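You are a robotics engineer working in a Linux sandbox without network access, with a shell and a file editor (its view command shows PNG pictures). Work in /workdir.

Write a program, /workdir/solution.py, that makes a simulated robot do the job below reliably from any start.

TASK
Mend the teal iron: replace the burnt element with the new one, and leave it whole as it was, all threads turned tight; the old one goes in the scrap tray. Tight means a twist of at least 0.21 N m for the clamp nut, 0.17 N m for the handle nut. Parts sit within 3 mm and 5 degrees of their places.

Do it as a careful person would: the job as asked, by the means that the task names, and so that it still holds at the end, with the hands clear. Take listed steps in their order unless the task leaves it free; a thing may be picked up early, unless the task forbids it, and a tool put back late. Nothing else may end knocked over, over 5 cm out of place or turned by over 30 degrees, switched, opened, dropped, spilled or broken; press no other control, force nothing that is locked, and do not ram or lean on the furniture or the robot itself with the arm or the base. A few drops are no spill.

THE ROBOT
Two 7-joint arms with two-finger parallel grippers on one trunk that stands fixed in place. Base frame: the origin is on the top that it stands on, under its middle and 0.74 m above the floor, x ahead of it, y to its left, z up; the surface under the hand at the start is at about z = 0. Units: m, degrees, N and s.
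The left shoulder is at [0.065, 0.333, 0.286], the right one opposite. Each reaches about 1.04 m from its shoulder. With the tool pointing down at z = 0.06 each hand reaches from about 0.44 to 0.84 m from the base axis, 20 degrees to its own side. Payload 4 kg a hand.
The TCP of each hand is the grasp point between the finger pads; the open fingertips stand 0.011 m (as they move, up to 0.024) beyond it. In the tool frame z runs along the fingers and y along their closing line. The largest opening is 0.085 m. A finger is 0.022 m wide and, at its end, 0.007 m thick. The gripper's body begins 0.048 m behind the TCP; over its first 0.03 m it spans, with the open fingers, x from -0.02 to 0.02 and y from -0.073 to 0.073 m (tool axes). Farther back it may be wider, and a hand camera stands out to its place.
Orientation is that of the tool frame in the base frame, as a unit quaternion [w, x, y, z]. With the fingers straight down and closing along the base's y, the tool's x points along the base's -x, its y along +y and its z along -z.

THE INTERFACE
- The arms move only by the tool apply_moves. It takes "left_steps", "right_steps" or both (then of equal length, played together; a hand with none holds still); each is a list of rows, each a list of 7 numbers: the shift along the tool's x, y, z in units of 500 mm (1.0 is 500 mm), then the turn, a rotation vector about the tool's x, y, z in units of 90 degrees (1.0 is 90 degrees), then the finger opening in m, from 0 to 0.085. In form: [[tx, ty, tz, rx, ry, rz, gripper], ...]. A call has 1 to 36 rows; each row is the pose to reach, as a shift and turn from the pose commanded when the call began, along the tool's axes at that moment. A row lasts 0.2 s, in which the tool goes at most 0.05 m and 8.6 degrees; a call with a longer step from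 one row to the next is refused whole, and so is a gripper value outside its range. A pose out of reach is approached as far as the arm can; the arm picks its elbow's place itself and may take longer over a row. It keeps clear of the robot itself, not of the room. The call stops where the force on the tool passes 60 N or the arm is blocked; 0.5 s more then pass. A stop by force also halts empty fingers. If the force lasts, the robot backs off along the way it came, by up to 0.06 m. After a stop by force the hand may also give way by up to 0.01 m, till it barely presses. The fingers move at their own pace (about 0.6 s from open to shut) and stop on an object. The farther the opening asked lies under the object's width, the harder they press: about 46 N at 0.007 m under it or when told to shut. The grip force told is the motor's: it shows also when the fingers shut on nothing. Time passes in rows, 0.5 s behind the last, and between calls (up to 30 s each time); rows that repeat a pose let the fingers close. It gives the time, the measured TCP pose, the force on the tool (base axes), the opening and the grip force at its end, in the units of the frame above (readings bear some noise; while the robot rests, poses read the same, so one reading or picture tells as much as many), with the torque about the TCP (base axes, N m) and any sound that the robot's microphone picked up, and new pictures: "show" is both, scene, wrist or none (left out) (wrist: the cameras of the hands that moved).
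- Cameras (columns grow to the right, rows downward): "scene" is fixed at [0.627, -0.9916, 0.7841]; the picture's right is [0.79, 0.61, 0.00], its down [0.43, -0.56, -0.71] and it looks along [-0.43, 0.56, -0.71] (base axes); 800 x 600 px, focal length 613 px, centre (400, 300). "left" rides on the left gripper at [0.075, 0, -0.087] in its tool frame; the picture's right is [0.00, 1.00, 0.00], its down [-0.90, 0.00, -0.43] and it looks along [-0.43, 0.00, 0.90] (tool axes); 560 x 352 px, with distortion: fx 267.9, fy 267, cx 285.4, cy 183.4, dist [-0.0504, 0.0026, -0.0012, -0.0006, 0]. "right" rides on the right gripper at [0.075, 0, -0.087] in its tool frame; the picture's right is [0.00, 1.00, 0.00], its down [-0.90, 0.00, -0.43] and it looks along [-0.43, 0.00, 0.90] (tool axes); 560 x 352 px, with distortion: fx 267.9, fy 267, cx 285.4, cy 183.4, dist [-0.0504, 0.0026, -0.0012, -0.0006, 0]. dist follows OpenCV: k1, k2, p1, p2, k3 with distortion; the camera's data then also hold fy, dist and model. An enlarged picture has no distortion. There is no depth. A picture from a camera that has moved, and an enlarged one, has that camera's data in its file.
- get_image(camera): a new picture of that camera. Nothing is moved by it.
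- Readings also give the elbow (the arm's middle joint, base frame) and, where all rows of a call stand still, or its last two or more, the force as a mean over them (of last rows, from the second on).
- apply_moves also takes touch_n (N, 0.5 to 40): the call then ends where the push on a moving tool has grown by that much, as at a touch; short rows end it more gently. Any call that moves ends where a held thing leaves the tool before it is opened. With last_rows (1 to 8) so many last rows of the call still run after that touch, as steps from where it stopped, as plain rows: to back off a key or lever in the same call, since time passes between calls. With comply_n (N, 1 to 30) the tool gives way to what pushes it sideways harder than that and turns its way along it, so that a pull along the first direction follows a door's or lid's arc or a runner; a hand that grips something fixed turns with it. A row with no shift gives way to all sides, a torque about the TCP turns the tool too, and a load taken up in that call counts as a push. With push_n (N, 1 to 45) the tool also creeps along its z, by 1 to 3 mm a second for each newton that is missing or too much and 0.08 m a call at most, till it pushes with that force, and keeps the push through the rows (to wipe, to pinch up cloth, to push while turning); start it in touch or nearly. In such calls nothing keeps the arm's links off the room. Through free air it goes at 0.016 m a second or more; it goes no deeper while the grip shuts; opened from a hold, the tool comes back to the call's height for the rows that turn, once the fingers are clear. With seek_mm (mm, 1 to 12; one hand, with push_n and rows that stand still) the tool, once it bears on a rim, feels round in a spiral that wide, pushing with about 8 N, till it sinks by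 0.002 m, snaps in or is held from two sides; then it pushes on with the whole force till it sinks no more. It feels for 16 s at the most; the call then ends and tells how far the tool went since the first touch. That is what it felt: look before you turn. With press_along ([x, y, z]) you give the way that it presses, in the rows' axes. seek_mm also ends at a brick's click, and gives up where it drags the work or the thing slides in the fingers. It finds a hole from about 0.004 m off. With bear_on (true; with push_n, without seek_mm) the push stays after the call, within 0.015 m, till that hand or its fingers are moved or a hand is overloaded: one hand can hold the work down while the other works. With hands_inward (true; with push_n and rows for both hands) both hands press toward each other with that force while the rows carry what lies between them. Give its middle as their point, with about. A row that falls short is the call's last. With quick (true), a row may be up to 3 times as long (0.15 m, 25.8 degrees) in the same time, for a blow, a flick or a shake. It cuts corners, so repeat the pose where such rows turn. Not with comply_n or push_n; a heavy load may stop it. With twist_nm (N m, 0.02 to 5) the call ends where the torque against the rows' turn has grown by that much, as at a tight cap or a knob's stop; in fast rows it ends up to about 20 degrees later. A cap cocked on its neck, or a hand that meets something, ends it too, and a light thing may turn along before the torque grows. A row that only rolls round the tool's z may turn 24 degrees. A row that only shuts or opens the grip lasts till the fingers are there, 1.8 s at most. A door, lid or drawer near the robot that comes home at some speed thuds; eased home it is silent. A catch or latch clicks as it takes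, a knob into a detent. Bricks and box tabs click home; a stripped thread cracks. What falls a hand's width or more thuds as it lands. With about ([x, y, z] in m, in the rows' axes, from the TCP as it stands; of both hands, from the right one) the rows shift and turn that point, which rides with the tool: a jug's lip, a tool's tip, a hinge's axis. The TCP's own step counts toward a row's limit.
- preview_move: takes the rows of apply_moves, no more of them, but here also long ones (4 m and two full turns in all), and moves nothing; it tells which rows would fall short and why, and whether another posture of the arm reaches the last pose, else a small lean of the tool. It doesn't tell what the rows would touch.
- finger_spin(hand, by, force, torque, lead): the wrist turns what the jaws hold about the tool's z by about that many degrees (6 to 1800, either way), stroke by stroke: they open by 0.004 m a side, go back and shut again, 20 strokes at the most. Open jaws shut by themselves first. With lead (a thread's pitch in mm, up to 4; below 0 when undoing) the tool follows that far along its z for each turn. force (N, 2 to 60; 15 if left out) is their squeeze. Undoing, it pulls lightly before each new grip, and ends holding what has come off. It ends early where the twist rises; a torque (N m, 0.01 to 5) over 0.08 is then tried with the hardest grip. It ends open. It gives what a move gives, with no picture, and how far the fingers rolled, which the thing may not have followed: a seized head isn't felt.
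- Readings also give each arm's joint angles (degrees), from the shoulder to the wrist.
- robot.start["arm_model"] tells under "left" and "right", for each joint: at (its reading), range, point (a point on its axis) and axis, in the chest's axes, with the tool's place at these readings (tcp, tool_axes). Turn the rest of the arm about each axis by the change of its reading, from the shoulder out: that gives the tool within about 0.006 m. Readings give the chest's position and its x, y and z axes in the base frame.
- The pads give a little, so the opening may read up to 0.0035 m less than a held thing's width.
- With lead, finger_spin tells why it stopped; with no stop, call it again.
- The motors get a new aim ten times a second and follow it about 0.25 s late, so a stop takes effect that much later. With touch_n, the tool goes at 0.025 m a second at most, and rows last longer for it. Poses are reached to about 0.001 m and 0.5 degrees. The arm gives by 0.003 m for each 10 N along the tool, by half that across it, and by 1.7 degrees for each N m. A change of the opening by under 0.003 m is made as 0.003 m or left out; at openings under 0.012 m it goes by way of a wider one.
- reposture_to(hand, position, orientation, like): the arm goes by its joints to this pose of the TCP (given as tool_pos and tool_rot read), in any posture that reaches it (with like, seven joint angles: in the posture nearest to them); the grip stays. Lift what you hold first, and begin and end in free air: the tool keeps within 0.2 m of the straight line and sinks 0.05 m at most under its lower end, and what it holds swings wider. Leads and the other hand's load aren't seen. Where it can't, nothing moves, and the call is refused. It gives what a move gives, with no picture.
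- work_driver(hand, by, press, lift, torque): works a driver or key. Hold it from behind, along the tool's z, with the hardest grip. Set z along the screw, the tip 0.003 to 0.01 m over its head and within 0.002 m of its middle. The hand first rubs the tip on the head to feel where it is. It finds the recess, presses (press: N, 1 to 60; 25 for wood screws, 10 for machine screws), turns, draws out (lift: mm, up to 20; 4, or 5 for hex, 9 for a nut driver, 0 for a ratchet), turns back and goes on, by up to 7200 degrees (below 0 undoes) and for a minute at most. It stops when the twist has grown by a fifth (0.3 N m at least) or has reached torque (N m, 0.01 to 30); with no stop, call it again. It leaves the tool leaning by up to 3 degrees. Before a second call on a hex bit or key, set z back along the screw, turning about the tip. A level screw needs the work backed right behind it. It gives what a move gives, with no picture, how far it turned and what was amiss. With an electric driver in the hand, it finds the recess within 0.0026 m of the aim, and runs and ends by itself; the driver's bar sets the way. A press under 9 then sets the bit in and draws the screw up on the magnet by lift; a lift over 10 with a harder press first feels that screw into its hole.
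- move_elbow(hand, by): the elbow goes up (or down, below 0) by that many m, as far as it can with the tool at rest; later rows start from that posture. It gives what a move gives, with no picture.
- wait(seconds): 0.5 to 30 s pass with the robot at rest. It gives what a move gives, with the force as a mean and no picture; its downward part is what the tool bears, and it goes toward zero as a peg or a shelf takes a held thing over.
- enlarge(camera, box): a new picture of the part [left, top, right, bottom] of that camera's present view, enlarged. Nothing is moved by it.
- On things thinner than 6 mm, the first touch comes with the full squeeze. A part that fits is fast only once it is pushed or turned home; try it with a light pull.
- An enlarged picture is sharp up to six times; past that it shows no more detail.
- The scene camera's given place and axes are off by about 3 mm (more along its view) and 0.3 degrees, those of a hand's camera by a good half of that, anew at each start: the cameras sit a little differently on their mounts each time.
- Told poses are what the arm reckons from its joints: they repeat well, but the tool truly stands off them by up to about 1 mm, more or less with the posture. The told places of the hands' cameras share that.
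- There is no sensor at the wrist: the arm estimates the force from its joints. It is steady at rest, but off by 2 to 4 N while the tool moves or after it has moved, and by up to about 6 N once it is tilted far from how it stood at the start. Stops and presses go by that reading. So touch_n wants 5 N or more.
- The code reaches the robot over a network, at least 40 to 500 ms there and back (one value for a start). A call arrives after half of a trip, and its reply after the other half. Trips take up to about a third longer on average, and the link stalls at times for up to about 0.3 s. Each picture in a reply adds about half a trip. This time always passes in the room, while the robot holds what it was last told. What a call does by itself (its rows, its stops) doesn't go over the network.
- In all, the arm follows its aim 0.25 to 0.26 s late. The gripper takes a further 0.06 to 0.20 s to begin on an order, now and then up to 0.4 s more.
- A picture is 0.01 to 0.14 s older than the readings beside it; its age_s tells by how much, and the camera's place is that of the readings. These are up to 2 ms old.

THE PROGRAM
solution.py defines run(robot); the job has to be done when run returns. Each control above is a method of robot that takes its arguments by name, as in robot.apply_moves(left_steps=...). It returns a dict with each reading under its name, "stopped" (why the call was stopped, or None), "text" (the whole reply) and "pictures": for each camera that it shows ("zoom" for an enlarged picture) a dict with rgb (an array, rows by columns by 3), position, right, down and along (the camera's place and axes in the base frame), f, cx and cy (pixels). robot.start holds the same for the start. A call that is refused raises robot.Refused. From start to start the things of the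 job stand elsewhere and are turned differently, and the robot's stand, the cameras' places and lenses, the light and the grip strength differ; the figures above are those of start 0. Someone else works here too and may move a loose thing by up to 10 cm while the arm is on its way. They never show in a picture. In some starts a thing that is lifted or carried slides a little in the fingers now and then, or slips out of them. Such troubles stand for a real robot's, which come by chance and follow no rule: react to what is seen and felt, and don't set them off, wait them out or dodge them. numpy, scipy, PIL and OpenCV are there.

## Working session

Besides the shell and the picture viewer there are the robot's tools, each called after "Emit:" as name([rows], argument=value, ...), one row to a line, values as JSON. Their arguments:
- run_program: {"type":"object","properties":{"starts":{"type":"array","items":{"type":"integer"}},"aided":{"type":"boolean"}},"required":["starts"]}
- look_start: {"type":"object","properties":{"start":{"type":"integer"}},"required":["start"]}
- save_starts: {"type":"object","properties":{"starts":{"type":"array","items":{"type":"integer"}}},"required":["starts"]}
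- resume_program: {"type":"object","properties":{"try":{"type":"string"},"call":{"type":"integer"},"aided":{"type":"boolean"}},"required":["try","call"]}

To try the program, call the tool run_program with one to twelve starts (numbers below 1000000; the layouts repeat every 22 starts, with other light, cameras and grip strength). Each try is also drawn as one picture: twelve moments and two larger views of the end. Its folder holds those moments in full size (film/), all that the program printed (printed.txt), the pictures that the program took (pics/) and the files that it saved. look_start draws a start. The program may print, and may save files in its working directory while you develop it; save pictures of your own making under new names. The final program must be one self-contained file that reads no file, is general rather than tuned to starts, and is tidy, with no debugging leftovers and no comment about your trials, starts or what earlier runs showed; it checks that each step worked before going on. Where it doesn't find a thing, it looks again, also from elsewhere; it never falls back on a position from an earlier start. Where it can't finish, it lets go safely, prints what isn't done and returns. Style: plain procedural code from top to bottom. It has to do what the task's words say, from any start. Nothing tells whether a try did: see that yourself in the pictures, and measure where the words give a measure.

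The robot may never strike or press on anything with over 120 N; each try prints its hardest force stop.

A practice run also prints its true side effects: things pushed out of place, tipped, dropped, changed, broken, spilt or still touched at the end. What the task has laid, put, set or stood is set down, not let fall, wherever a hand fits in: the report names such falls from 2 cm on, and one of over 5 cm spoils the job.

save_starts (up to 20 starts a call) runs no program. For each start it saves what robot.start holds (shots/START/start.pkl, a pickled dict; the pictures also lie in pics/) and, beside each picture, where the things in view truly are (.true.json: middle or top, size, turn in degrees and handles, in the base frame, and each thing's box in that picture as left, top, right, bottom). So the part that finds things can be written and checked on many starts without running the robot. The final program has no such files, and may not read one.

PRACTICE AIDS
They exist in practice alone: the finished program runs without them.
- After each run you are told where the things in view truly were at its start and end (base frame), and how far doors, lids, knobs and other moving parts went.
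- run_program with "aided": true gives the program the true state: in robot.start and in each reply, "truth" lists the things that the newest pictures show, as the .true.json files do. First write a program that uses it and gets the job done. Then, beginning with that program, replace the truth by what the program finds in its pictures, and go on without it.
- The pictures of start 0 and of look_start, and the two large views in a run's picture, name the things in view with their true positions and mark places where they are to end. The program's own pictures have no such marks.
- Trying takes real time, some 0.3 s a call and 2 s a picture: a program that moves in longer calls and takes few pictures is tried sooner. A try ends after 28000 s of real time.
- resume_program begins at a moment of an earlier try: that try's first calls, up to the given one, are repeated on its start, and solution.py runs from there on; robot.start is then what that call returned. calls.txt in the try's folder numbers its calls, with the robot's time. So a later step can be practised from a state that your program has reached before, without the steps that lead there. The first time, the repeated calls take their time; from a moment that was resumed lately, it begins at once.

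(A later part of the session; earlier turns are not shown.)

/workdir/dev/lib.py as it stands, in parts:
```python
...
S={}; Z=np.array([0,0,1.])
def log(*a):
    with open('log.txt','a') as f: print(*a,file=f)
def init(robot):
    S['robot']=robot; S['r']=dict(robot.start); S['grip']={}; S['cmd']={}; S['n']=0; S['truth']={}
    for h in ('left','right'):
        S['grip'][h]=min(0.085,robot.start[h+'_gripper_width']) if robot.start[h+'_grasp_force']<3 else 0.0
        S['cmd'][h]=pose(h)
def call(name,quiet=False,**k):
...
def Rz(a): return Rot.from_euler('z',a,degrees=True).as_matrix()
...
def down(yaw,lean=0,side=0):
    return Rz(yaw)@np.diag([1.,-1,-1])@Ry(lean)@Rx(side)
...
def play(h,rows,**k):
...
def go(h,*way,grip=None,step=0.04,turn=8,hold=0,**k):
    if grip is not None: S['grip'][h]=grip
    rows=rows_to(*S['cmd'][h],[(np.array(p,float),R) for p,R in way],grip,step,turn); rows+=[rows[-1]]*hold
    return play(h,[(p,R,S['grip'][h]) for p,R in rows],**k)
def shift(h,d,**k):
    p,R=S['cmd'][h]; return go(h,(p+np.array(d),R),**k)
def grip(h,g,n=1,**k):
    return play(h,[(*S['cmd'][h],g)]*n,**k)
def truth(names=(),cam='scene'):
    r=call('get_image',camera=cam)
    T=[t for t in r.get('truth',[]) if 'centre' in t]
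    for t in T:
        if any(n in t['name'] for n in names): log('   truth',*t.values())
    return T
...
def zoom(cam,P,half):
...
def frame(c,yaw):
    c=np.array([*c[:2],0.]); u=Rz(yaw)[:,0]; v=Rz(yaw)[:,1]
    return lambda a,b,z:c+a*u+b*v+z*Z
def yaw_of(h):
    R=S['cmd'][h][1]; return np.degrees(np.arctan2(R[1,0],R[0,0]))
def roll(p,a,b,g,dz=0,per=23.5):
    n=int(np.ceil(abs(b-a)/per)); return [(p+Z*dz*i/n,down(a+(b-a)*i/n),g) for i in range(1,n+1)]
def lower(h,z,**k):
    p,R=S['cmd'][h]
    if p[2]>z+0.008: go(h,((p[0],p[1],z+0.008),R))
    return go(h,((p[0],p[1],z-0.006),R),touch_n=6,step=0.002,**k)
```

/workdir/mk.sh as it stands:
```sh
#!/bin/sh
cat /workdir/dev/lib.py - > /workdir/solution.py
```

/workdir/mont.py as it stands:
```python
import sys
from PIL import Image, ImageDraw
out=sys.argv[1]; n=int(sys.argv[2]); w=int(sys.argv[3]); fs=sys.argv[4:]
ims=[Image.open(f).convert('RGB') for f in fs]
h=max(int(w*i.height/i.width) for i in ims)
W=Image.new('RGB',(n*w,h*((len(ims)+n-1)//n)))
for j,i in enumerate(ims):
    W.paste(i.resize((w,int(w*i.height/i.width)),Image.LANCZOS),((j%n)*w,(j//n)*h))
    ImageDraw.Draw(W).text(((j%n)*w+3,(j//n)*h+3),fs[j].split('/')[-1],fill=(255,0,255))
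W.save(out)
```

View /workdir/pics/m.png

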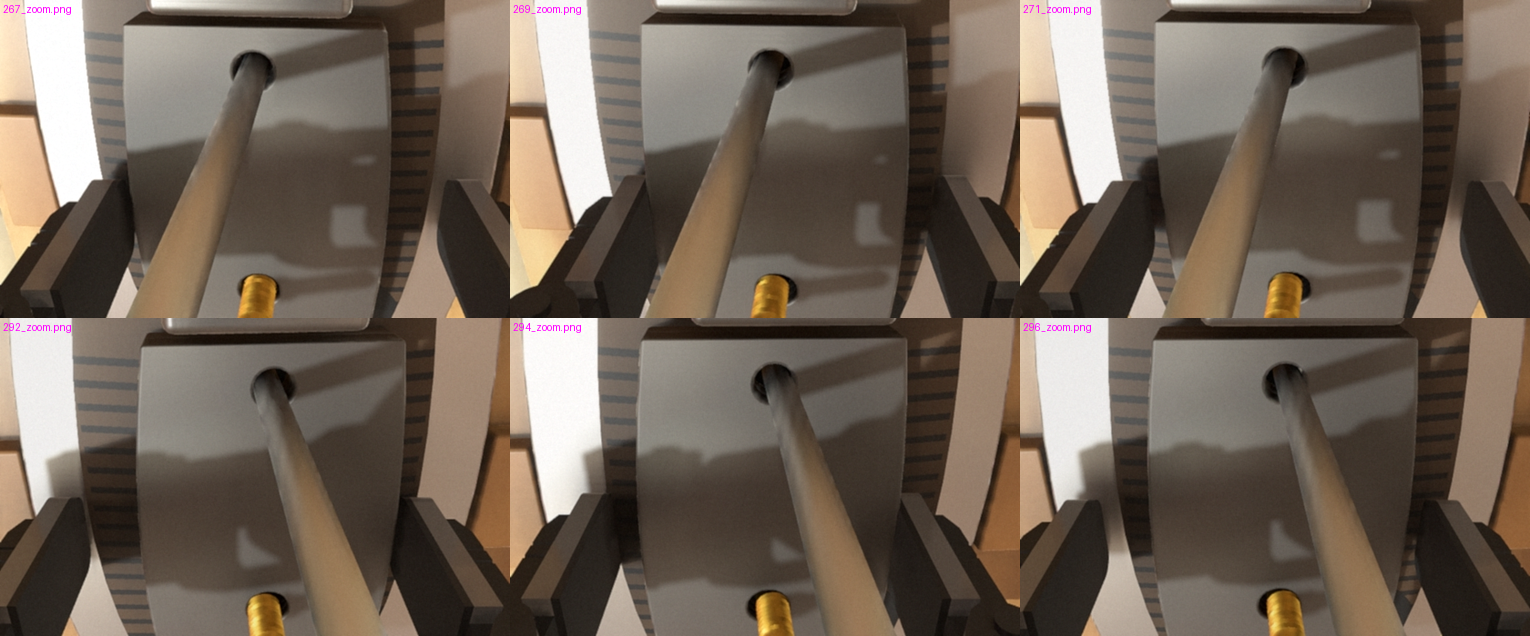

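```bash
cd /workdir; ./mk.sh <<'E'
def run(robot):
    init(robot); h='right'
    F=frame((0.4896,-0.2777),135); R=down(315)
    S['cmd'][h]=(F(-0.012,0,0.042),R)
    grip(h,0); zoom(h,F(-0.05,0,0.02),0.09); go(h,(F(-0.012,0,0.057),R),hold=1,step=0.005); zoom(h,F(-0.05,0,0.035),0.09); go(h,(F(-0.012,0,0.042),R),hold=1,step=0.005)
    Q=down(315,0,4)
    grip(h,0.076); go(h,(F(-0.016,0.006,0.045),Q))
    go(h,(F(-0.016,0.006,0.028),Q),touch_n=5,step=0.002)
    shift(h,(0,0,0.0015)); grip(h,0)
    grip(h,0.076); go(h,(F(-0.016,0.006,0.045),Q),(F(-0.012,0,0.042),R)); grip(h,0)
    zoom(h,F(-0.05,0,0.02),0.09); go(h,(F(-0.012,0,0.057),R),hold=1,step=0.005); zoom(h,F(-0.05,0,0.035),0.09)
    shift(h,(0,0,0.115),step=0.015,hold=2); T=truth(['burnt'])
    go(h,(F(0.22,0.07,0.172),R),step=0.02); lower(h,0.023); grip(h,0.072); shift(h,(0,0,0.18))
    def pinch(G,yaw,z):
        R=down(yaw,12); return G(-0.078,0,z+0.0065)-R[:,2]*0.023,R
    p,R=pinch(F,135,0.016)
    go(h,(F(0,0,0.22),down(315)),(F(0,0,0.22),down(405)),(p+Z*0.15,R),grip=0.048); zoom(h,F(-0.02,0,0.02),0.14)
    go(h,(p+Z*0.11-R[:,2]*0.0,R),(p+Z*0.01,R),(p,R),step=0.015,hold=2); grip(h,0); zoom(h,F(-0.03,0,0.02),0.09); zoom('scene',F(-0.05,0,0.09),0.1)
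    shift(h,(0,0,0.13),step=0.015,hold=2); zoom(h,F(-0.03,0,0.15),0.09); truth(['burnt'])
    p,R=pinch(frame((0.703,-0.429),36),36,0.004)
    go(h,(p+Z*0.15,R),step=0.03); lower(h,p[2]); grip(h,0.048); shift(h,(0,0,0.18)); truth(['burnt'])
    G=frame(np.array([0.348,-0.031])-0.002*Rz(-67)[:2,0],-67)
    p,R=pinch(G,-67,0)
    go(h,(F(0,0,0.22),down(315)),(p+Z*0.15,R))
    go(h,(p,R),step=0.02,hold=2); grip(h,0)
    shift(h,(0,0,0.16),step=0.02)
    p,R=pinch(F,135,0.016)
    go(h,(F(0.03,0,0.2),down(30,12)),(p+Z*0.13,R),step=0.03,turn=6,hold=2)
    go(h,(p+Z*0.10,R),step=0.002,touch_n=5); go(h,(p-Z*0.005,R),step=0.005,touch_n=6); truth(['new'])
    grip(h,0.048); shift(h,(0,0,0.16),step=0.02); zoom(h,F(-0.02,0,0.02),0.14)
    R=down(315)
    def fetch(p,g,z):
        go(h,(p*[1,1,0]+Z*0.2,R),grip=g); go(h,(p+Z*0.09,R),hold=2); zoom(h,p-Z*0.02,0.1); go(h,(p,R),step=0.02,hold=1); grip(h,0); go(h,(p*[1,1,0]+Z*z,R),step=0.02)
    go(h,(F(0,0,0.22),down(405)))
    fetch(F(0.22,0.07,0.0235),0.072,0.18)
    go(h,(F(-0.012,0,0.18),R),(F(-0.012,0,0.165),R),step=0.02,hold=2); zoom(h,F(-0.05,0,0.15),0.09)
    go(h,(F(-0.012,0,0.035),R),step=0.004,touch_n=6); truth(['pressure']); grip(h,0.072); shift(h,(0,0,0.15))
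    fetch(F(0.17,0,0.026),0.04,0.18)
    go(h,(F(0,0,0.18),R),(F(0,0,0.105),R),step=0.02,hold=2); zoom(h,F(0,0,0.08),0.03)
    go(h,(F(0,0,0.05),R),step=0.002,touch_n=6); truth(['clamp']); zoom('scene',F(0,0,0.05),0.04)
E
```

```text
(no output)
```

Emit:
resume_program(try="014_start4", call=219, aided=true)

```text
start 4: the program ran to its end; ended at 611 s after 75 calls; force stops 0; side effects: di clamp is still touched; picture: runs/022_start4/film.png
truly, at the start (base frame, m): new element middle [0.348, -0.031, 0.012], turned -67.0 degrees; iron hood middle [0.486, -0.275, 0.039], turned 135.0 degrees; iron handle middle [0.489, -0.278, 0.091], turned 135.0 degrees; heat knob middle [0.489, -0.278, 0.069], turned 135.0 degrees; handle nut middle [0.529, -0.318, 0.127], turned 135.0 degrees; handle nut middle [0.449, -0.238, 0.127], turned 135.0 degrees; scrap tray top [0.703, -0.429, 0.004], turned 126.0 degrees; leaflet middle [0.277, -0.542, 0.133], turned 147.0 degrees; reel pin middle [0.205, -0.057, 0.044], turned -45.0 degrees; soleplate middle [0.481, -0.27, 0.07], turned 135.0 degrees; reel pin middle [0.169, -0.022, 0.044], turned -45.0 degrees; blue reel middle [0.261, 0.091, 0.021], turned -45.0 degrees; yellow reel middle [0.208, 0.038, 0.021], turned -45.0 degrees; reel pin middle [0.134, 0.014, 0.044], turned -45.0 degrees
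truly, at the end (base frame, m): new element middle [0.488, -0.275, 0.028], turned 135.0 degrees; pressure plate middle [0.483, -0.271, 0.025], turned 135.0 degrees; iron hood middle [0.36, -0.36, 0.023], turned 135.0 degrees; iron handle middle [0.624, -0.228, 0.029], turned 136.0 degrees; clamp nut middle [0.489, -0.277, 0.049], turned -161.0 degrees; heat knob middle [0.472, -0.076, 0.007], turned 135.0 degrees; handle nut middle [0.546, -0.15, 0.007], turned 12.0 degrees; handle nut middle [0.51, -0.115, 0.007], turned 7.0 degrees; burnt element middle [0.704, -0.43, 0.016], turned 36.0 degrees; scrap tray top [0.703, -0.429, 0.004], turned 126.0 degrees; soleplate middle [0.481, -0.27, 0.07], turned 135.0 degrees; scrap tray middle [0.703, -0.429, 0.011], turned 126.0 degrees; leaflet middle [0.277, -0.542, 0.133], turned 147.0 degrees; reel pin middle [0.205, -0.057, 0.044], turned -45.0 degrees; red reel middle [0.208, 0.144, 0.021], turned -45.0 degrees; blue reel middle [0.261, 0.091, 0.021], turned -45.0 degrees
```

```bash
cd /workdir; R=$(ls -d runs/* | tail -1); grep -e truth -e touch $R/log.txt | sed 's/q\[[^]]*\]//;s/apply_//;s/T\[[^]]*\]//' | cut -c1-130; tail -1 $R/calls.txt; python3 mont.py pics/m.png 4 384 $(ls $R/pics/*zoom.png | tail -15| head -14)
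```

```text
8 [468.4] r  {'touch_n': 5} p[0.4964, -0.293, 0.033] F[0.7, 0.1, 0.3]  w0.0767 g0.4  stopped in row 9 (right hand): the force on t
   truth burnt element [0.488, -0.276, 0.028] [0.175, 0.081, 0.023] 135.0 0 [0.016, 0.039]
21 [492.6] r  {'touch_n': 6} p[0.285, -0.172, 0.0231] F[1.7, -0.7, -2.6]  w0.058 g44.5  stopped in row 6 (right hand): the force o
   truth burnt element [0.488, -0.276, 0.157] [0.175, 0.081, 0.023] 135.0 0 [0.145, 0.169]
36 [520.1] r  {'touch_n': 6} p[0.6357, -0.4783, 0.034] F[1.0, 0.1, -1.2]  w0.0359 g44.7  stopped in row 8 (right hand): the force 
   truth burnt element [0.704, -0.43, 0.016] [0.175, 0.081, 0.023] 36.0 0 [0.004, 0.027]
46 [549.8] r  {'touch_n': 5} p[0.5474, -0.3357, 0.1443] F[3.3, -1.2, 0.5]  w0.0359 g44.8   
47 [555.0] r  {'touch_n': 6} p[0.5482, -0.3362, 0.0441] F[2.2, -1.0, 0.3]  w0.0359 g44.8  stopped in row 21 (right hand): the forc
   truth new element [0.488, -0.275, 0.028] [0.175, 0.081, 0.023] 135.0 0 [0.016, 0.04]
61 [585.9] r  {'touch_n': 6} p[0.4971, -0.2858, 0.0427] F[2.1, 0.3, -3.5]  w0.058 g44.7  stopped in row 33 (right hand): the force
   truth pressure plate [0.483, -0.271, 0.024] [0.153, 0.058, 0.011] 135.0 0 [0.019, 0.03]
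73 [609.7] r  {'touch_n': 6} p[0.4899, -0.2779, 0.068] F[0.4, -1.8, 0.5]  w0.0281 g44.9  stopped in row 22 (right hand): the force
   truth clamp nut [0.489, -0.277, 0.049] [0.028, 0.028, 0.013] -161.0 0 [0.042, 0.055]
294 610.3 s enlarge
```

View /workdir/pics/m.png

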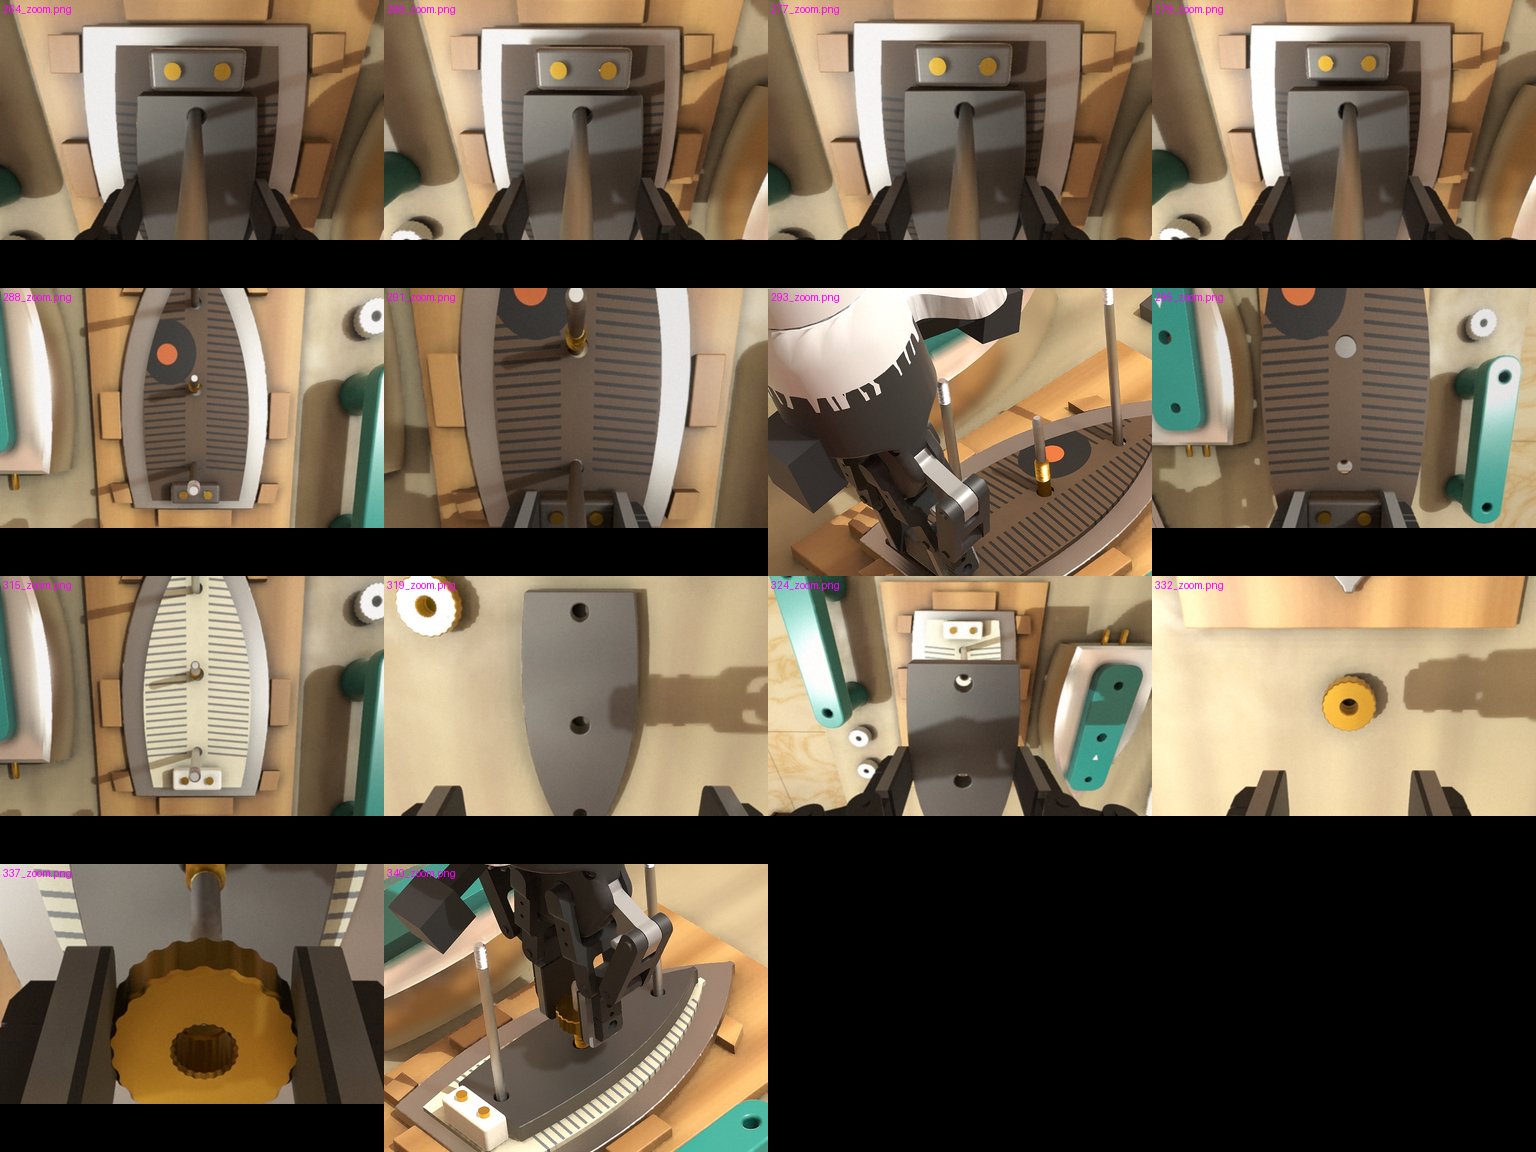

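```bash
cd /workdir; ./mk.sh <<'E'
def run(robot):
    init(robot); h='right'
    F=frame((0.4893,-0.2774),135); R=down(315)
    def tz(n): return [(t['centre'][2],t['yaw']) for t in truth() if n in t['name']]
    def screw(p,a,b,op,pitch,name,lim):
        play(h,[(*S['cmd'][h],0)]*2,push_n=6,seek_mm=2); log('>> seek',tz(name))
        p=np.r_[p[:2],S['r']['right_tool_pos'][2]]
        y=yaw_of(h)%360; y+=360*(y<(a+b)/2-180)+0; 
        go(h,(p,down(y))); play(h,roll(p,y,a,0)); log('>> back',tz(name))
        p=p-Z*0.001
        for i in range(30):
            dz=-pitch*(a-b)/360
            r=play(h,roll(p,a,b,0,dz=dz,per=15),twist_nm=0.35); p=p+Z*dz
            log('>>',i,tz(name))
            if r['stopped']: break
            grip(h,op); play(h,roll(p,b,a,op)); grip(h,0)
        call('wait',seconds=0.5); grip(h,op); call('wait',seconds=0.5); log('>> tight',tz(name))
        y=yaw_of(h)%360; y+=360*(y<(a+b)/2-180)
        p=S['cmd'][h][0]; play(h,roll(p,y,(a+b)/2,op)); grip(h,0); y=(a+b)/2
        for i in range(lim):
            play(h,roll(p,y,y-3,0)+[(p,down(y-3),0)]); y-=3; log('>> step',tz(name))
        grip(h,op); call('wait',seconds=0.5)
    screw(F(0,0,0),375,255,0.038,0.00125,'clamp',8)
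    shift(h,(0,0,0.14))
E
```

```text
(no output)
```

Emit:
resume_program(try="022_start4", call=294, aided=true)

```text
start 4: the program ran to its end; ended at 1034 s after 180 calls; force stops 0; side effects: none; picture: runs/023_start4/film.png
truly, at the start (base frame, m): new element middle [0.348, -0.031, 0.012], turned -67.0 degrees; iron hood middle [0.486, -0.275, 0.039], turned 135.0 degrees; iron handle middle [0.489, -0.278, 0.091], turned 135.0 degrees; heat knob middle [0.489, -0.278, 0.069], turned 135.0 degrees; handle nut middle [0.529, -0.318, 0.127], turned 135.0 degrees; handle nut middle [0.449, -0.238, 0.127], turned 135.0 degrees; scrap tray top [0.703, -0.429, 0.004], turned 126.0 degrees; leaflet middle [0.277, -0.542, 0.133], turned 147.0 degrees; reel pin middle [0.205, -0.057, 0.044], turned -45.0 degrees; soleplate middle [0.481, -0.27, 0.07], turned 135.0 degrees; reel pin middle [0.169, -0.022, 0.044], turned -45.0 degrees; blue reel middle [0.261, 0.091, 0.021], turned -45.0 degrees; yellow reel middle [0.208, 0.038, 0.021], turned -45.0 degrees; reel pin middle [0.134, 0.014, 0.044], turned -45.0 degrees
truly, at the end (base frame, m): new element middle [0.594, -0.258, 0.022], turned 120.0 degrees; pressure plate middle [0.27, -0.156, 0.006], turned 135.0 degrees; iron hood middle [0.36, -0.36, 0.023], turned 135.0 degrees; iron handle middle [0.625, -0.227, 0.029], turned 135.0 degrees; clamp nut middle [0.369, -0.157, 0.007], turned -161.0 degrees; heat knob middle [0.472, -0.076, 0.007], turned 135.0 degrees; handle nut middle [0.546, -0.15, 0.007], turned 12.0 degrees; handle nut middle [0.51, -0.115, 0.007], turned 7.0 degrees; burnt element middle [0.489, -0.275, 0.028], turned 135.0 degrees; scrap tray top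 [0.711, -0.429, 0.004], turned 123.0 degrees; soleplate middle [0.482, -0.269, 0.07], turned 135.0 degrees; scrap tray middle [0.711, -0.429, 0.011], turned 123.0 degrees; leaflet middle [0.277, -0.542, 0.133], turned 147.0 degrees; red reel middle [0.208, 0.144, 0.021], turned -45.0 degrees; blue reel middle [0.261, 0.091, 0.021], turned -45.0 degrees; yellow bobbin middle [0.166, 0.201, 0.006], turned -45.0 degrees
```

```bash
cd /workdir; R=$(ls -d runs/* | tail -1); head -8 $R/log.txt | cut -c1-400;  tail -n +9 $R/log.txt | grep -e '>>' -e twist -e wait | sed 's/q\[[^]]*\]//;s/apply_//;s/{.*}//' | cut -c1-170 | head -60;  tail -22 $R/log.txt | cut -c1-120; tail -1 $R/calls.txt
```

```text
1 [614.4] r apply_ {'push_n': 6, 'seek_mm': 2} p[0.5032, -0.2791, 0.0767] F[1.5, -1.2, -0.2] T[0.17, 0.15, 0.3] w0.0 g33.2 q[1, 35, -9, 106, 10, 37, -61]  
>> seek [(0.007, -161.0)]
3 [615.7] r apply_  p[0.498, -0.2783, 0.0797] F[15.1, -3.1, -0.4] T[0.21, 0.13, 0.02] w0.0 g33.8 q[0, 35, -10, 106, 9, 38, -61]  
4 [617.3] r apply_  p[0.4928, -0.2694, 0.0806] F[7.1, 8.4, 3.9] T[0.44, 0.32, 0.19] w0.0 g33.9 q[-14, 38, -32, 106, 29, 42, -19]  
>> back [(0.007, -161.0)]
6 [620.1] r apply_ {'twist_nm': 0.35} p[0.493, -0.2869, 0.0785] F[6.8, -15.9, 4.8] T[0.09, 0.31, 0.22] w0.0 g33.7 q[12, 34, 9, 108, -8, 38, -104]  
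>> 0 [(0.007, -161.0)]
8 [622.7] r apply_  p[0.4975, -0.2919, 0.0792] F[9.0, -5.6, -0.1] T[0.06, 0.12, 0.18] w0.0385 g0.1 q[12, 34, 10, 108, -8, 38, -104]  
11 [633.4] r   p[0.4892, -0.2766, 0.0784] F[0.2, -2.1, 5.9] T[0.24, 0.1, 0.14] w0.0283 g31.5   
>> 1 [(0.007, -161.0)]
16 [645.7] r   p[0.4903, -0.2767, 0.0779] F[1.0, -1.2, 5.1] T[0.15, 0.07, 0.14] w0.0289 g31.5   
>> 2 [(0.007, -161.0)]
21 [658.3] r   p[0.4855, -0.2774, 0.0776] F[-8.0, -1.6, 11.4] T[0.04, 0.24, 0.2] w0.0289 g30.8   
>> 3 [(0.007, -161.0)]
26 [670.6] r   p[0.4859, -0.2773, 0.0772] F[-6.3, -1.4, 10.0] T[0.19, 0.19, 0.11] w0.0291 g31.0   
>> 4 [(0.007, -161.0)]
31 [683.4] r   p[0.4854, -0.2774, 0.0765] F[-8.4, -1.6, 8.7] T[0.28, 0.16, 0.18] w0.0296 g30.2   
>> 5 [(0.007, -161.0)]
36 [696.0] r   p[0.4904, -0.277, 0.0753] F[1.4, -0.1, 4.2] T[-0.07, 0.09, 0.09] w0.0299 g30.0   
>> 6 [(0.007, -161.0)]
41 [708.4] r   p[0.4848, -0.2771, 0.0754] F[-7.1, -1.1, 9.9] T[0.16, 0.13, 0.19] w0.0304 g30.5   
>> 7 [(0.007, -161.0)]
46 [721.6] r   p[0.4901, -0.2774, 0.0751] F[2.1, -1.1, 4.9] T[0.07, 0.26, 0.14] w0.0304 g29.6   
>> 8 [(0.007, -161.0)]
51 [735.0] r   p[0.485, -0.2773, 0.075] F[-7.3, -0.9, 9.1] T[-0.06, 0.18, 0.2] w0.0307 g29.7   
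>> 9 [(0.007, -161.0)]
56 [748.9] r   p[0.485, -0.2774, 0.0746] F[-6.2, -3.0, 9.7] T[0.23, 0.28, 0.1] w0.0307 g29.7   
>> 10 [(0.007, -161.0)]
61 [761.5] r   p[0.4848, -0.2776, 0.074] F[-6.1, -1.6, 8.7] T[0.33, 0.27, 0.17] w0.0312 g29.4   
>> 11 [(0.007, -161.0)]
66 [774.5] r   p[0.49, -0.2769, 0.0734] F[0.5, -0.4, 6.2] T[-0.04, 0.1, 0.24] w0.0317 g29.0   
>> 12 [(0.007, -161.0)]
71 [787.7] r   p[0.4848, -0.2772, 0.0731] F[-7.8, 0.1, 9.7] T[0.11, 0.11, 0.23] w0.0317 g28.7   
>> 13 [(0.007, -161.0)]
76 [800.8] r   p[0.4853, -0.277, 0.0731] F[-7.2, 0.4, 9.5] T[0.04, 0.03, 0.21] w0.0317 g28.7   
>> 14 [(0.007, -161.0)]
81 [814.0] r   p[0.4849, -0.2769, 0.0725] F[-6.4, -1.2, 9.1] T[0.32, 0.23, 0.14] w0.032 g28.9   
>> 15 [(0.007, -161.0)]
86 [828.4] r   p[0.4856, -0.2773, 0.0718] F[-6.2, -2.4, 7.9] T[0.17, 0.06, 0.22] w0.032 g28.0   
>> 16 [(0.007, -161.0)]
91 [841.6] r   p[0.4852, -0.2774, 0.0718] F[-7.9, -2.0, 7.3] T[0.34, 0.13, 0.13] w0.032 g28.7   
>> 17 [(0.007, -161.0)]
96 [855.0] r   p[0.4848, -0.277, 0.0704] F[-6.7, -2.7, 6.5] T[0.45, 0.01, 0.09] w0.0325 g28.5   
>> 18 [(0.007, -161.0)]
101 [868.4] r   p[0.484, -0.2774, 0.0702] F[-8.8, -3.0, 10.8] T[0.4, 0.13, 0.18] w0.0325 g28.3   
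>> 19 [(0.007, -161.0)]
106 [881.1] r   p[0.4841, -0.2775, 0.0699] F[-9.2, -2.7, 9.0] T[0.23, 0.0, 0.11] w0.0328 g28.3   
>> 20 [(0.007, -161.0)]
111 [894.5] r   p[0.4853, -0.2774, 0.0701] F[-8.6, -0.3, 8.3] T[0.01, -0.1, 0.18] w0.0328 g28.0   
>> 21 [(0.007, -161.0)]
116 [906.9] r   p[0.4844, -0.2771, 0.0689] F[-9.6, -0.5, 9.3] T[0.13, 0.01, 0.06] w0.0333 g27.0   
>> 22 [(0.007, -161.0)]
121 [920.6] r   p[0.485, -0.278, 0.068] F[-7.6, -2.5, 7.8] T[0.23, -0.01, 0.17] w0.0333 g27.9   
>> 23 [(0.007, -161.0)]
126 [934.2] r   p[0.4851, -0.2773, 0.0681] F[-7.6, -2.0, 9.8] T[0.4, 0.05, 0.19] w0.0333 g27.6   
>> 24 [(0.007, -161.0)]
131 [948.0] r   p[0.4856, -0.2773, 0.0677] F[-7.5, -0.5, 7.8] T[0.25, 0.09, 0.05] w0.0335 g27.0   
>> 25 [(0.007, -161.0)]
136 [962.1] r   p[0.4853, -0.2774, 0.067] F[-6.3, -2.1, 6.2] T[0.27, 0.04, 0.08] w0.0341 g26.4   
>> 26 [(0.007, -161.0)]
141 [975.9] r   p[0.485, -0.2782, 0.0667] F[-7.5, -2.9, 5.9] T[0.09, -0.14, 0.04] w0.0348 g25.6   
>> 27 [(0.007, -161.0)]
146 [990.3] r   p[0.4847, -0.2783, 0.0663] F[-8.6, -2.1, 8.4] T[0.14, -0.1, 0.21] w0.0348 g24.8   
>> 28 [(0.007, -161.0)]
151 [1003.5] r   p[0.4855, -0.2775, 0.0665] F[-8.3, -1.4, 7.7] T[0.03, -0.15, 0.03] w0.0351 g24.5   
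>> 29 [(0.007, -161.0)]
156 [1010.7] r wait  p[0.4898, -0.2774, 0.0654] F[1.0, -2.1, 2.6] T[0.24, 0.32, 0.05] w0.0057 g43.4   
158 [1013.3] r wait  p[0.4897, -0.2772, 0.0642] F[1.4, -0.4, -0.9] T[0.29, 0.15, 0.13] w0.038 g0.1   
>> tight [(0.007, -161.0)]
160 [1015.2] r apply_  p[0.4891, -0.2767, 0.0644] F[1.2, 0.4, -1.0] T[0.08, 0.14, 0.02] w0.038 g0.1 q[-10, 39, -25, 107,
161 [1016.5] r apply_  p[0.4892, -0.2771, 0.0652] F[0.8, 0.7, 1.8] T[-0.07, 0.23, -0.07] w0.0057 g43.5 q[-10, 39, -26, 1
162 [1017.7] r apply_  p[0.4892, -0.2771, 0.0653] F[1.4, -0.5, 3.6] T[0.14, 0.44, 0.05] w0.0057 g43.2 q[-10, 39, -25, 10
>> step [(0.007, -161.0)]
164 [1019.3] r apply_  p[0.4893, -0.2771, 0.0653] F[0.5, -0.4, 3.2] T[0.11, 0.29, 0.11] w0.0057 g43.4 q[-9, 38, -24, 107
>> step [(0.007, -161.0)]
166 [1020.8] r apply_  p[0.4894, -0.2771, 0.0653] F[1.0, 0.8, 3.7] T[-0.04, 0.41, 0.04] w0.0057 g43.9 q[-8, 38, -23, 107
>> step [(0.007, -161.0)]
168 [1022.4] r apply_  p[0.4895, -0.2772, 0.0653] F[0.4, 0.9, 4.0] T[-0.07, 0.26, 0.1] w0.0057 g43.4 q[-8, 38, -22, 107,
>> step [(0.007, -161.0)]
170 [1024.0] r apply_  p[0.4895, -0.2772, 0.0653] F[0.2, 0.2, 4.5] T[0.04, 0.22, 0.09] w0.0052 g43.4 q[-7, 38, -21, 107,
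>> step [(0.007, -161.0)]
172 [1025.6] r apply_  p[0.4896, -0.2773, 0.0653] F[0.7, 0.3, 3.8] T[0.02, 0.23, 0.03] w0.0057 g43.4 q[-7, 38, -20, 107,
>> step [(0.007, -161.0)]
174 [1027.3] r apply_  p[0.4896, -0.2773, 0.0653] F[0.4, 0.4, 4.1] T[-0.05, 0.22, 0.09] w0.0057 g43.6 q[-6, 38, -19, 107
>> step [(0.007, -161.0)]
176 [1028.9] r apply_  p[0.4897, -0.2773, 0.0653] F[-0.2, -1.0, 4.1] T[0.14, 0.13, 0.02] w0.0057 g43.4 q[-5, 37, -18, 10
>> step [(0.007, -161.0)]
178 [1031.1] r apply_  p[0.4896, -0.2773, 0.0653] F[0.9, -0.6, -0.7] T[0.12, 0.08, -0.05] w0.038 g0.1 q[-5, 37, -18, 107
179 [1032.3] r wait {'seconds': 0.5} p[0.4896, -0.2773, 0.0653] F[0.9, -0.5, -0.7] T[0.13, 0.11, -0.07] w0.038 g0.1 q[-5
180 [1034.0] r apply_  p[0.4887, -0.2769, 0.2039] F[1.2, 0.1, -0.7] T[0.13, 0.28, 0.08] w0.038 g0.1 q[-10, 25, -24, 98, 
474 1034.0 s apply_moves
```

```bash
cd /workdir; cat > dev/part1.py <<'E'
def run(robot):
    init(robot); h='right'
    F=frame((0.4896,-0.2777),135); R=down(315)
    def tz(n): return [(t['centre'],t['yaw'],t['tilt']) for t in truth() if n in t['name']]
    def rd(): return S['r']['right_tool_pos'],S['r']['right_wrist_force'],S['r']['right_ft_torque'][2],S['r']['right_gripper_width']
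    S['cmd'][h]=(F(-0.012,0,0.042),R)
    grip(h,0); go(h,(F(-0.012,0,0.057),R),hold=1,step=0.005); go(h,(F(-0.012,0,0.042),R),hold=1,step=0.005)
    Q=down(315,0,4)
    grip(h,0.076); go(h,(F(-0.016,0.006,0.045),Q))
    go(h,(F(-0.016,0.006,0.028),Q),touch_n=5,step=0.002)
    shift(h,(0,0,0.0015)); grip(h,0)
    grip(h,0.076); go(h,(F(-0.016,0.006,0.045),Q),(F(-0.012,0,0.042),R)); grip(h,0)
    shift(h,(0,0,0.13),step=0.015,hold=2); t=tz('burnt'); log('>> burnt',t); assert t[0][0][2]<0.04
    go(h,(F(0.22,0.07,0.172),R),step=0.02); lower(h,0.023); grip(h,0.072); shift(h,(0,0,0.18))
    def pinch(G,yaw,z):
        R=down(yaw,12); return G(-0.078,0,z+0.0065)-R[:,2]*0.023,R
    p,R=pinch(F,135,0.016)
    go(h,(F(0,0,0.22),down(315)),(F(0,0,0.22),down(405)),(p+Z*0.15,R),grip=0.048)
    go(h,(p+Z*0.11-R[:,2]*0.0,R),(p+Z*0.01,R),(p,R),step=0.015,hold=2); grip(h,0)
    shift(h,(0,0,0.13),step=0.015,hold=2)
    p,R=pinch(frame((0.703,-0.429),36),36,0.004)
    go(h,(p+Z*0.15,R),step=0.03); lower(h,p[2]); grip(h,0.048); shift(h,(0,0,0.18))
    G=frame(np.array([0.348,-0.031])-0.002*Rz(-67)[:2,0],-67)
    p,R=pinch(G,-67,0)
    go(h,(F(0,0,0.22),down(315)),(p+Z*0.15,R))
    go(h,(p,R),step=0.02,hold=2); grip(h,0)
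    shift(h,(0,0,0.16),step=0.02)
    p,R=pinch(F,135,0.016)
    go(h,(F(0.03,0,0.2),down(30,12)),(p+Z*0.13,R),step=0.03,turn=6,hold=2)
    go(h,(p+Z*0.10,R),step=0.002,touch_n=5); go(h,(p-Z*0.005,R),step=0.005,touch_n=6); t=tz('new'); log('>> new',t); assert t[0][0][2]<0.03
    grip(h,0.048); shift(h,(0,0,0.16),step=0.02)
    R=down(315)
    def fetch(p,g,z):
        go(h,(p*[1,1,0]+Z*0.2,R),grip=g); go(h,(p+Z*0.09,R),hold=2); zoom(h,p-Z*0.02,0.1); go(h,(p,R),step=0.02,hold=1); grip(h,0); go(h,(p*[1,1,0]+Z*z,R),step=0.02)
    go(h,(F(0,0,0.22),down(405)))
    fetch(F(0.22,0.07,0.0235),0.072,0.18)
    go(h,(F(-0.012,0,0.18),R),(F(-0.012,0,0.165),R),step=0.02,hold=2)
    go(h,(F(-0.012,0,0.035),R),step=0.004,touch_n=6); t=tz('pressure'); log('>> plate',t); assert t[0][0][2]<0.026
    grip(h,0.072); shift(h,(0,0,0.15))
    F=frame((0.4893,-0.2774),135)
    def screw(p,a,b,op,pitch,name,lim,steps):
        r=play(h,[(*S['cmd'][h],0)]*2,push_n=6,seek_mm=2); log('>> seek',tz(name),rd(),r['text'][-200:].split('chest axes')[-1])
        p=np.r_[p[:2],S['r']['right_tool_pos'][2]]; y=315
        go(h,(p,down(y))); play(h,roll(p,y,a,0))
        p=p-Z*0.001
        for i in range(lim):
            dz=-pitch*(a-b)/360
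            r=play(h,roll(p,a,b,0,dz=dz,per=15),twist_nm=0.3); p=p+Z*dz
            log('>> stroke',i,[t[0][2] for t in tz(name)],rd())
            if r['stopped']: break
            grip(h,op); play(h,roll(p,b,a,op)); grip(h,0)
        call('wait',seconds=0.5); log('>> held',rd()); grip(h,op); call('wait',seconds=0.5); log('>> tight',tz(name),rd())
        y=yaw_of(h); y+=360*round(((a+b)/2-y)/360)
        p=S['cmd'][h][0]; play(h,roll(p,y,315,op)); grip(h,0); y=315
        for i in range(steps):
            r=play(h,roll(p,y,y-3,0)+[(p,down(y-3),0)]*2); y-=3; log('>> step',y,[t[1] for t in tz(name)],rd()[2],'heard' in r['text'])
        grip(h,op); call('wait',seconds=0.5); log('>> open',rd()); shift(h,(0,0,0.2-p[2]))
    fetch(F(0.17,0,0.026),0.04,0.18)
    go(h,(F(0,0,0.18),R),(F(0,0,0.105),R),step=0.02,hold=2)
    go(h,(F(0,0,0.05),R),step=0.002,touch_n=6); t=tz('clamp'); log('>> clamp',t,rd()); assert t[0][0][2]<0.06
    screw(F(0,0,0),375,255,0.038,0.00125,'clamp',27,6)
    fetch(F(0.03,0.15,0.059),0.06,0.21)
    go(h,(F(0,0,0.21),R),step=0.02,hold=2); go(h,(F(0,0,0.16),R),step=0.005,touch_n=6); zoom(h,F(-0.03,0,0.15),0.08)
    r=go(h,(F(0,0,0.068),R),step=0.004,touch_n=6); t=tz('hood'); log('>> hood',t,rd()); assert t[0][0][2]<0.041
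    grip(h,0.06); shift(h,(0,0,0.13))
    fetch(F(0.155,-0.13,0.0245),0.05,0.19)
    go(h,(F(0,0,0.19),R),(F(0,0,0.11),R),step=0.02,hold=2); go(h,(F(0,0,0.08),R),step=0.002,touch_n=6); log('>> knob',tz('knob'),rd())
    r=play(h,[(*S['cmd'][h],0)]*2,push_n=30,seek_mm=2); log('>> seek',tz('knob'),rd(),r['text'][-300:].split('chest axes')[-1])
    shift(h,(0,0,0.002),hold=2); log('>> pull',tz('knob'),rd()); shift(h,(0,0,0.002),hold=2); log('>> pull',tz('knob'),rd()); shift(h,(0,0,-0.003))
    grip(h,0.05); shift(h,(0,0,0.12))
    fetch(F(-0.06,-0.13,0.06),0.05,0.21)
    go(h,(F(0,0,0.21),R),step=0.02,hold=2); zoom(h,F(-0.03,0,0.2),0.06); go(h,(F(0,0,0.115),R),step=0.003,touch_n=6); t=tz('iron handle'); log('>> handle',t,rd()); assert t[0][0][2]<0.093
    grip(h,0.05); shift(h,(0,0,0.08))
    for k,u in enumerate((-0.057,0.057)):
        fetch(F(0.05+0.05*k,-0.13,0.0265),0.036,0.19)
        go(h,(F(u,0,0.19),R),(F(u,0,0.165),R),step=0.02,hold=2); zoom(h,F(u,0,0.14),0.03)
        go(h,(F(u,0,0.14),R),step=0.002,touch_n=6); log('>> nut',tz('handle nut'),rd())
        screw(F(u,0,0),515,235,0.036,0.001,'handle nut',11,6+14*k)
E
./mk.sh < dev/part1.py
```

```text
(no output)
```

Emit:
resume_program(try="014_start4", call=219, aided=true)

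```text
start 4: the program crashed; ended at 609 s after 60 calls; force stops 0; side effects: di clamp is still touched; picture: runs/024_start4/film.png
truly, at the start (base frame, m): new element middle [0.348, -0.031, 0.012], turned -67.0 degrees; iron hood middle [0.486, -0.275, 0.039], turned 135.0 degrees; iron handle middle [0.489, -0.278, 0.091], turned 135.0 degrees; heat knob middle [0.489, -0.278, 0.069], turned 135.0 degrees; handle nut middle [0.529, -0.318, 0.127], turned 135.0 degrees; handle nut middle [0.449, -0.238, 0.127], turned 135.0 degrees; scrap tray top [0.703, -0.429, 0.004], turned 126.0 degrees; leaflet middle [0.277, -0.542, 0.133], turned 147.0 degrees; reel pin middle [0.205, -0.057, 0.044], turned -45.0 degrees; soleplate middle [0.481, -0.27, 0.07], turned 135.0 degrees; reel pin middle [0.169, -0.022, 0.044], turned -45.0 degrees; blue reel middle [0.261, 0.091, 0.021], turned -45.0 degrees; yellow reel middle [0.208, 0.038, 0.021], turned -45.0 degrees; reel pin middle [0.134, 0.014, 0.044], turned -45.0 degrees
truly, at the end (base frame, m): new element middle [0.486, -0.275, 0.028], turned 135.0 degrees; pressure plate middle [0.48, -0.272, 0.025], turned 135.0 degrees; iron hood middle [0.36, -0.36, 0.023], turned 135.0 degrees; iron handle middle [0.624, -0.228, 0.029], turned 136.0 degrees; clamp nut middle [0.487, -0.278, 0.044], turned -161.0 degrees; heat knob middle [0.472, -0.076, 0.007], turned 135.0 degrees; handle nut middle [0.546, -0.15, 0.007], turned 12.0 degrees; handle nut middle [0.51, -0.115, 0.007], turned 7.0 degrees; burnt element middle [0.704, -0.429, 0.016], turned 36.0 degrees; scrap tray top [0.703, -0.429, 0.004], turned 126.0 degrees; soleplate middle [0.479, -0.27, 0.07], turned 135.0 degrees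; scrap tray middle [0.703, -0.429, 0.011], turned 126.0 degrees; leaflet middle [0.277, -0.542, 0.133], turned 147.0 degrees; reel pin middle [0.205, -0.057, 0.044], turned -45.0 degrees; red reel middle [0.208, 0.144, 0.021], turned -45.0 degrees; blue reel middle [0.261, 0.091, 0.021], turned -45.0 degrees
Traceback (most recent call last):
  File "solution.py", line 154, in run
    screw(F(0,0,0),375,255,0.038,0.00125,'clamp',27,6)
    ~~~~~^^^^^^^^^^^^^^^^^^^^^^^^^^^^^^^^^^^^^^^^^^^^^
  File "solution.py", line 135, in screw
    r=play(h,[(*S['cmd'][h],0)]*2,push_n=6,seek_mm=2); log('>> seek',tz(name),rd(),r['text'][-200:].split('chest axes')[-1])
  File "solution.py", line 49, in play
    if 'out of reach' in r['text'] or (r['stopped'] and not ('touch_n' in k or 'twist_nm' in k)): raise RuntimeError(r['text'][-300:])
                                                                                                  ^^^^^^^^^^^^^^^^^^^^^^^^^^^^^^^^^^^^
RuntimeError: -290.0]
the right tool went since the first touch: [-0.0016, -0.0008, 0.0]
chest position: [-0.0, 0.0, 0.2858]
chest axes: [[1.0, 0.0, 0.0], [0.0, 1.0, 0.0], [0.0, 0.0, 1.0]]
stopped in row 2 (right hand): it sank and bears again, or is held from two sides; the commanded pose is now the measured one
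```

```bash
cd /workdir; R=$(ls -d runs/* | tail -1); grep -e '>>' -A1 $R/log.txt | grep -v -e '^--' -e '^[0-9]' | sed 's/, /,/g' | cut -c1-230 | head -100; tail -1 $R/calls.txt
```

```text
>> burnt [([0.488,-0.276,0.028],135.0,0)]
>> new [([0.488,-0.274,0.028],135.0,0)]
>> plate [([0.482,-0.271,0.024],135.0,0)]
>> clamp [([0.489,-0.277,0.044],-161.0,0)] ([0.4897,-0.2779,0.0633],[1.3,-0.6,-0.7],0.3,0.0281)
279 608.5 s apply_moves
```

```bash
cd /workdir; sed -i "s/not ('touch_n' in k or 'twist_nm' in k)/not ('touch_n' in k or 'twist_nm' in k or 'push_n' in k)/" dev/lib.py
python3 - <<'E'
s=open('dev/part1.py').read()
s=s.replace("        r=play(h,[(*S['cmd'][h],0)]*2,push_n=6,seek_mm=2); log('>> seek',tz(name),rd(),r['text'][-200:].split('chest axes')[-1])",
"        if S['r']['right_tool_pos'][2]>(0.065 if name=='clamp' else 0.155):\n            r=play(h,[(*S['cmd'][h],0)]*2,push_n=6,seek_mm=2); log('>> seek',tz(name),rd(),r['stopped'])")
s=s.replace("r['text'][-300:].split('chest axes')[-1]","r['stopped'],'heard' in r['text']")
open('dev/part1.py','w').write(s)
E
./mk.sh < dev/part1.py
```

```text
(no output)
```

Emit:
resume_program(try="014_start4", call=219, aided=true)

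```text
start 4: the program crashed; ended at 777 s after 180 calls; force stops 0; side effects: none; picture: runs/025_start4/film.png
truly, at the start (base frame, m): new element middle [0.348, -0.031, 0.012], turned -67.0 degrees; iron hood middle [0.486, -0.275, 0.039], turned 135.0 degrees; iron handle middle [0.489, -0.278, 0.091], turned 135.0 degrees; heat knob middle [0.489, -0.278, 0.069], turned 135.0 degrees; handle nut middle [0.529, -0.318, 0.127], turned 135.0 degrees; handle nut middle [0.449, -0.238, 0.127], turned 135.0 degrees; scrap tray top [0.703, -0.429, 0.004], turned 126.0 degrees; leaflet middle [0.277, -0.542, 0.133], turned 147.0 degrees; reel pin middle [0.205, -0.057, 0.044], turned -45.0 degrees; soleplate middle [0.481, -0.27, 0.07], turned 135.0 degrees; reel pin middle [0.169, -0.022, 0.044], turned -45.0 degrees; blue reel middle [0.261, 0.091, 0.021], turned -45.0 degrees; yellow reel middle [0.208, 0.038, 0.021], turned -45.0 degrees; reel pin middle [0.134, 0.014, 0.044], turned -45.0 degrees
truly, at the end (base frame, m): new element middle [0.486, -0.274, 0.028], turned 134.0 degrees; pressure plate middle [0.481, -0.269, 0.024], turned 134.0 degrees; iron hood middle [0.363, -0.355, 0.023], turned 134.0 degrees; iron handle middle [0.624, -0.228, 0.029], turned 136.0 degrees; clamp nut middle [0.487, -0.277, 0.036], turned 177.0 degrees; heat knob middle [0.472, -0.076, 0.007], turned 135.0 degrees; handle nut middle [0.546, -0.15, 0.007], turned 12.0 degrees; handle nut middle [0.51, -0.115, 0.007], turned 7.0 degrees; burnt element middle [0.704, -0.43, 0.016], turned 35.0 degrees; scrap tray top [0.703, -0.429, 0.004], turned 126.0 degrees; leaflet middle [0.277, -0.542, 0.133], turned 147.0 degrees; soleplate middle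 [0.479, -0.269, 0.07], turned 134.0 degrees; reel pin middle [0.205, -0.057, 0.044], turned -45.0 degrees; scrap tray middle [0.703, -0.429, 0.011], turned 126.0 degrees; red reel middle [0.208, 0.144, 0.021], turned -45.0 degrees; blue reel middle [0.261, 0.091, 0.021], turned -45.0 degrees
Traceback (most recent call last):
  File "solution.py", line 156, in run
    fetch(F(0.03,0.15,0.059),0.06,0.21)
    ~~~~~^^^^^^^^^^^^^^^^^^^^^^^^^^^^^^
  File "solution.py", line 127, in fetch
    go(h,(p*[1,1,0]+Z*0.2,R),grip=g); go(h,(p+Z*0.09,R),hold=2); zoom(h,p-Z*0.02,0.1); go(h,(p,R),step=0.02,hold=1); grip(h,0); go(h,(p*[1,1,0]+Z*z,R),step=0.02)
                                                                                                                                ~~^^^^^^^^^^^^^^^^^^^^^^^^^^^^^^^
  File "solution.py", line 55, in go
    return play(h,[(p,R,S['grip'][h]) for p,R in rows],**k)
  File "solution.py", line 49, in play
    if 'out of reach' in r['text'] or (r['stopped'] and not ('touch_n' in k or 'twist_nm' in k or 'push_n' in k)): raise RuntimeError(r['text'][-300:])
                                                                                                                   ^^^^^^^^^^^^^^^^^^^^^^^^^^^^^^^^^^^^
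RuntimeError: lbow: [0.1608, -0.3861, 0.6901]
right joints allow a turn about the tool's z of: [230.0, -300.0]
chest position: [-0.0, 0.0, 0.2858]
chest axes: [[1.0, 0.0, 0.0], [0.0, 1.0, 0.0], [0.0, 0.0, 1.0]]
stopped in row 5 (right hand): the held thing left the tool; the commanded pose is now the measured one
```

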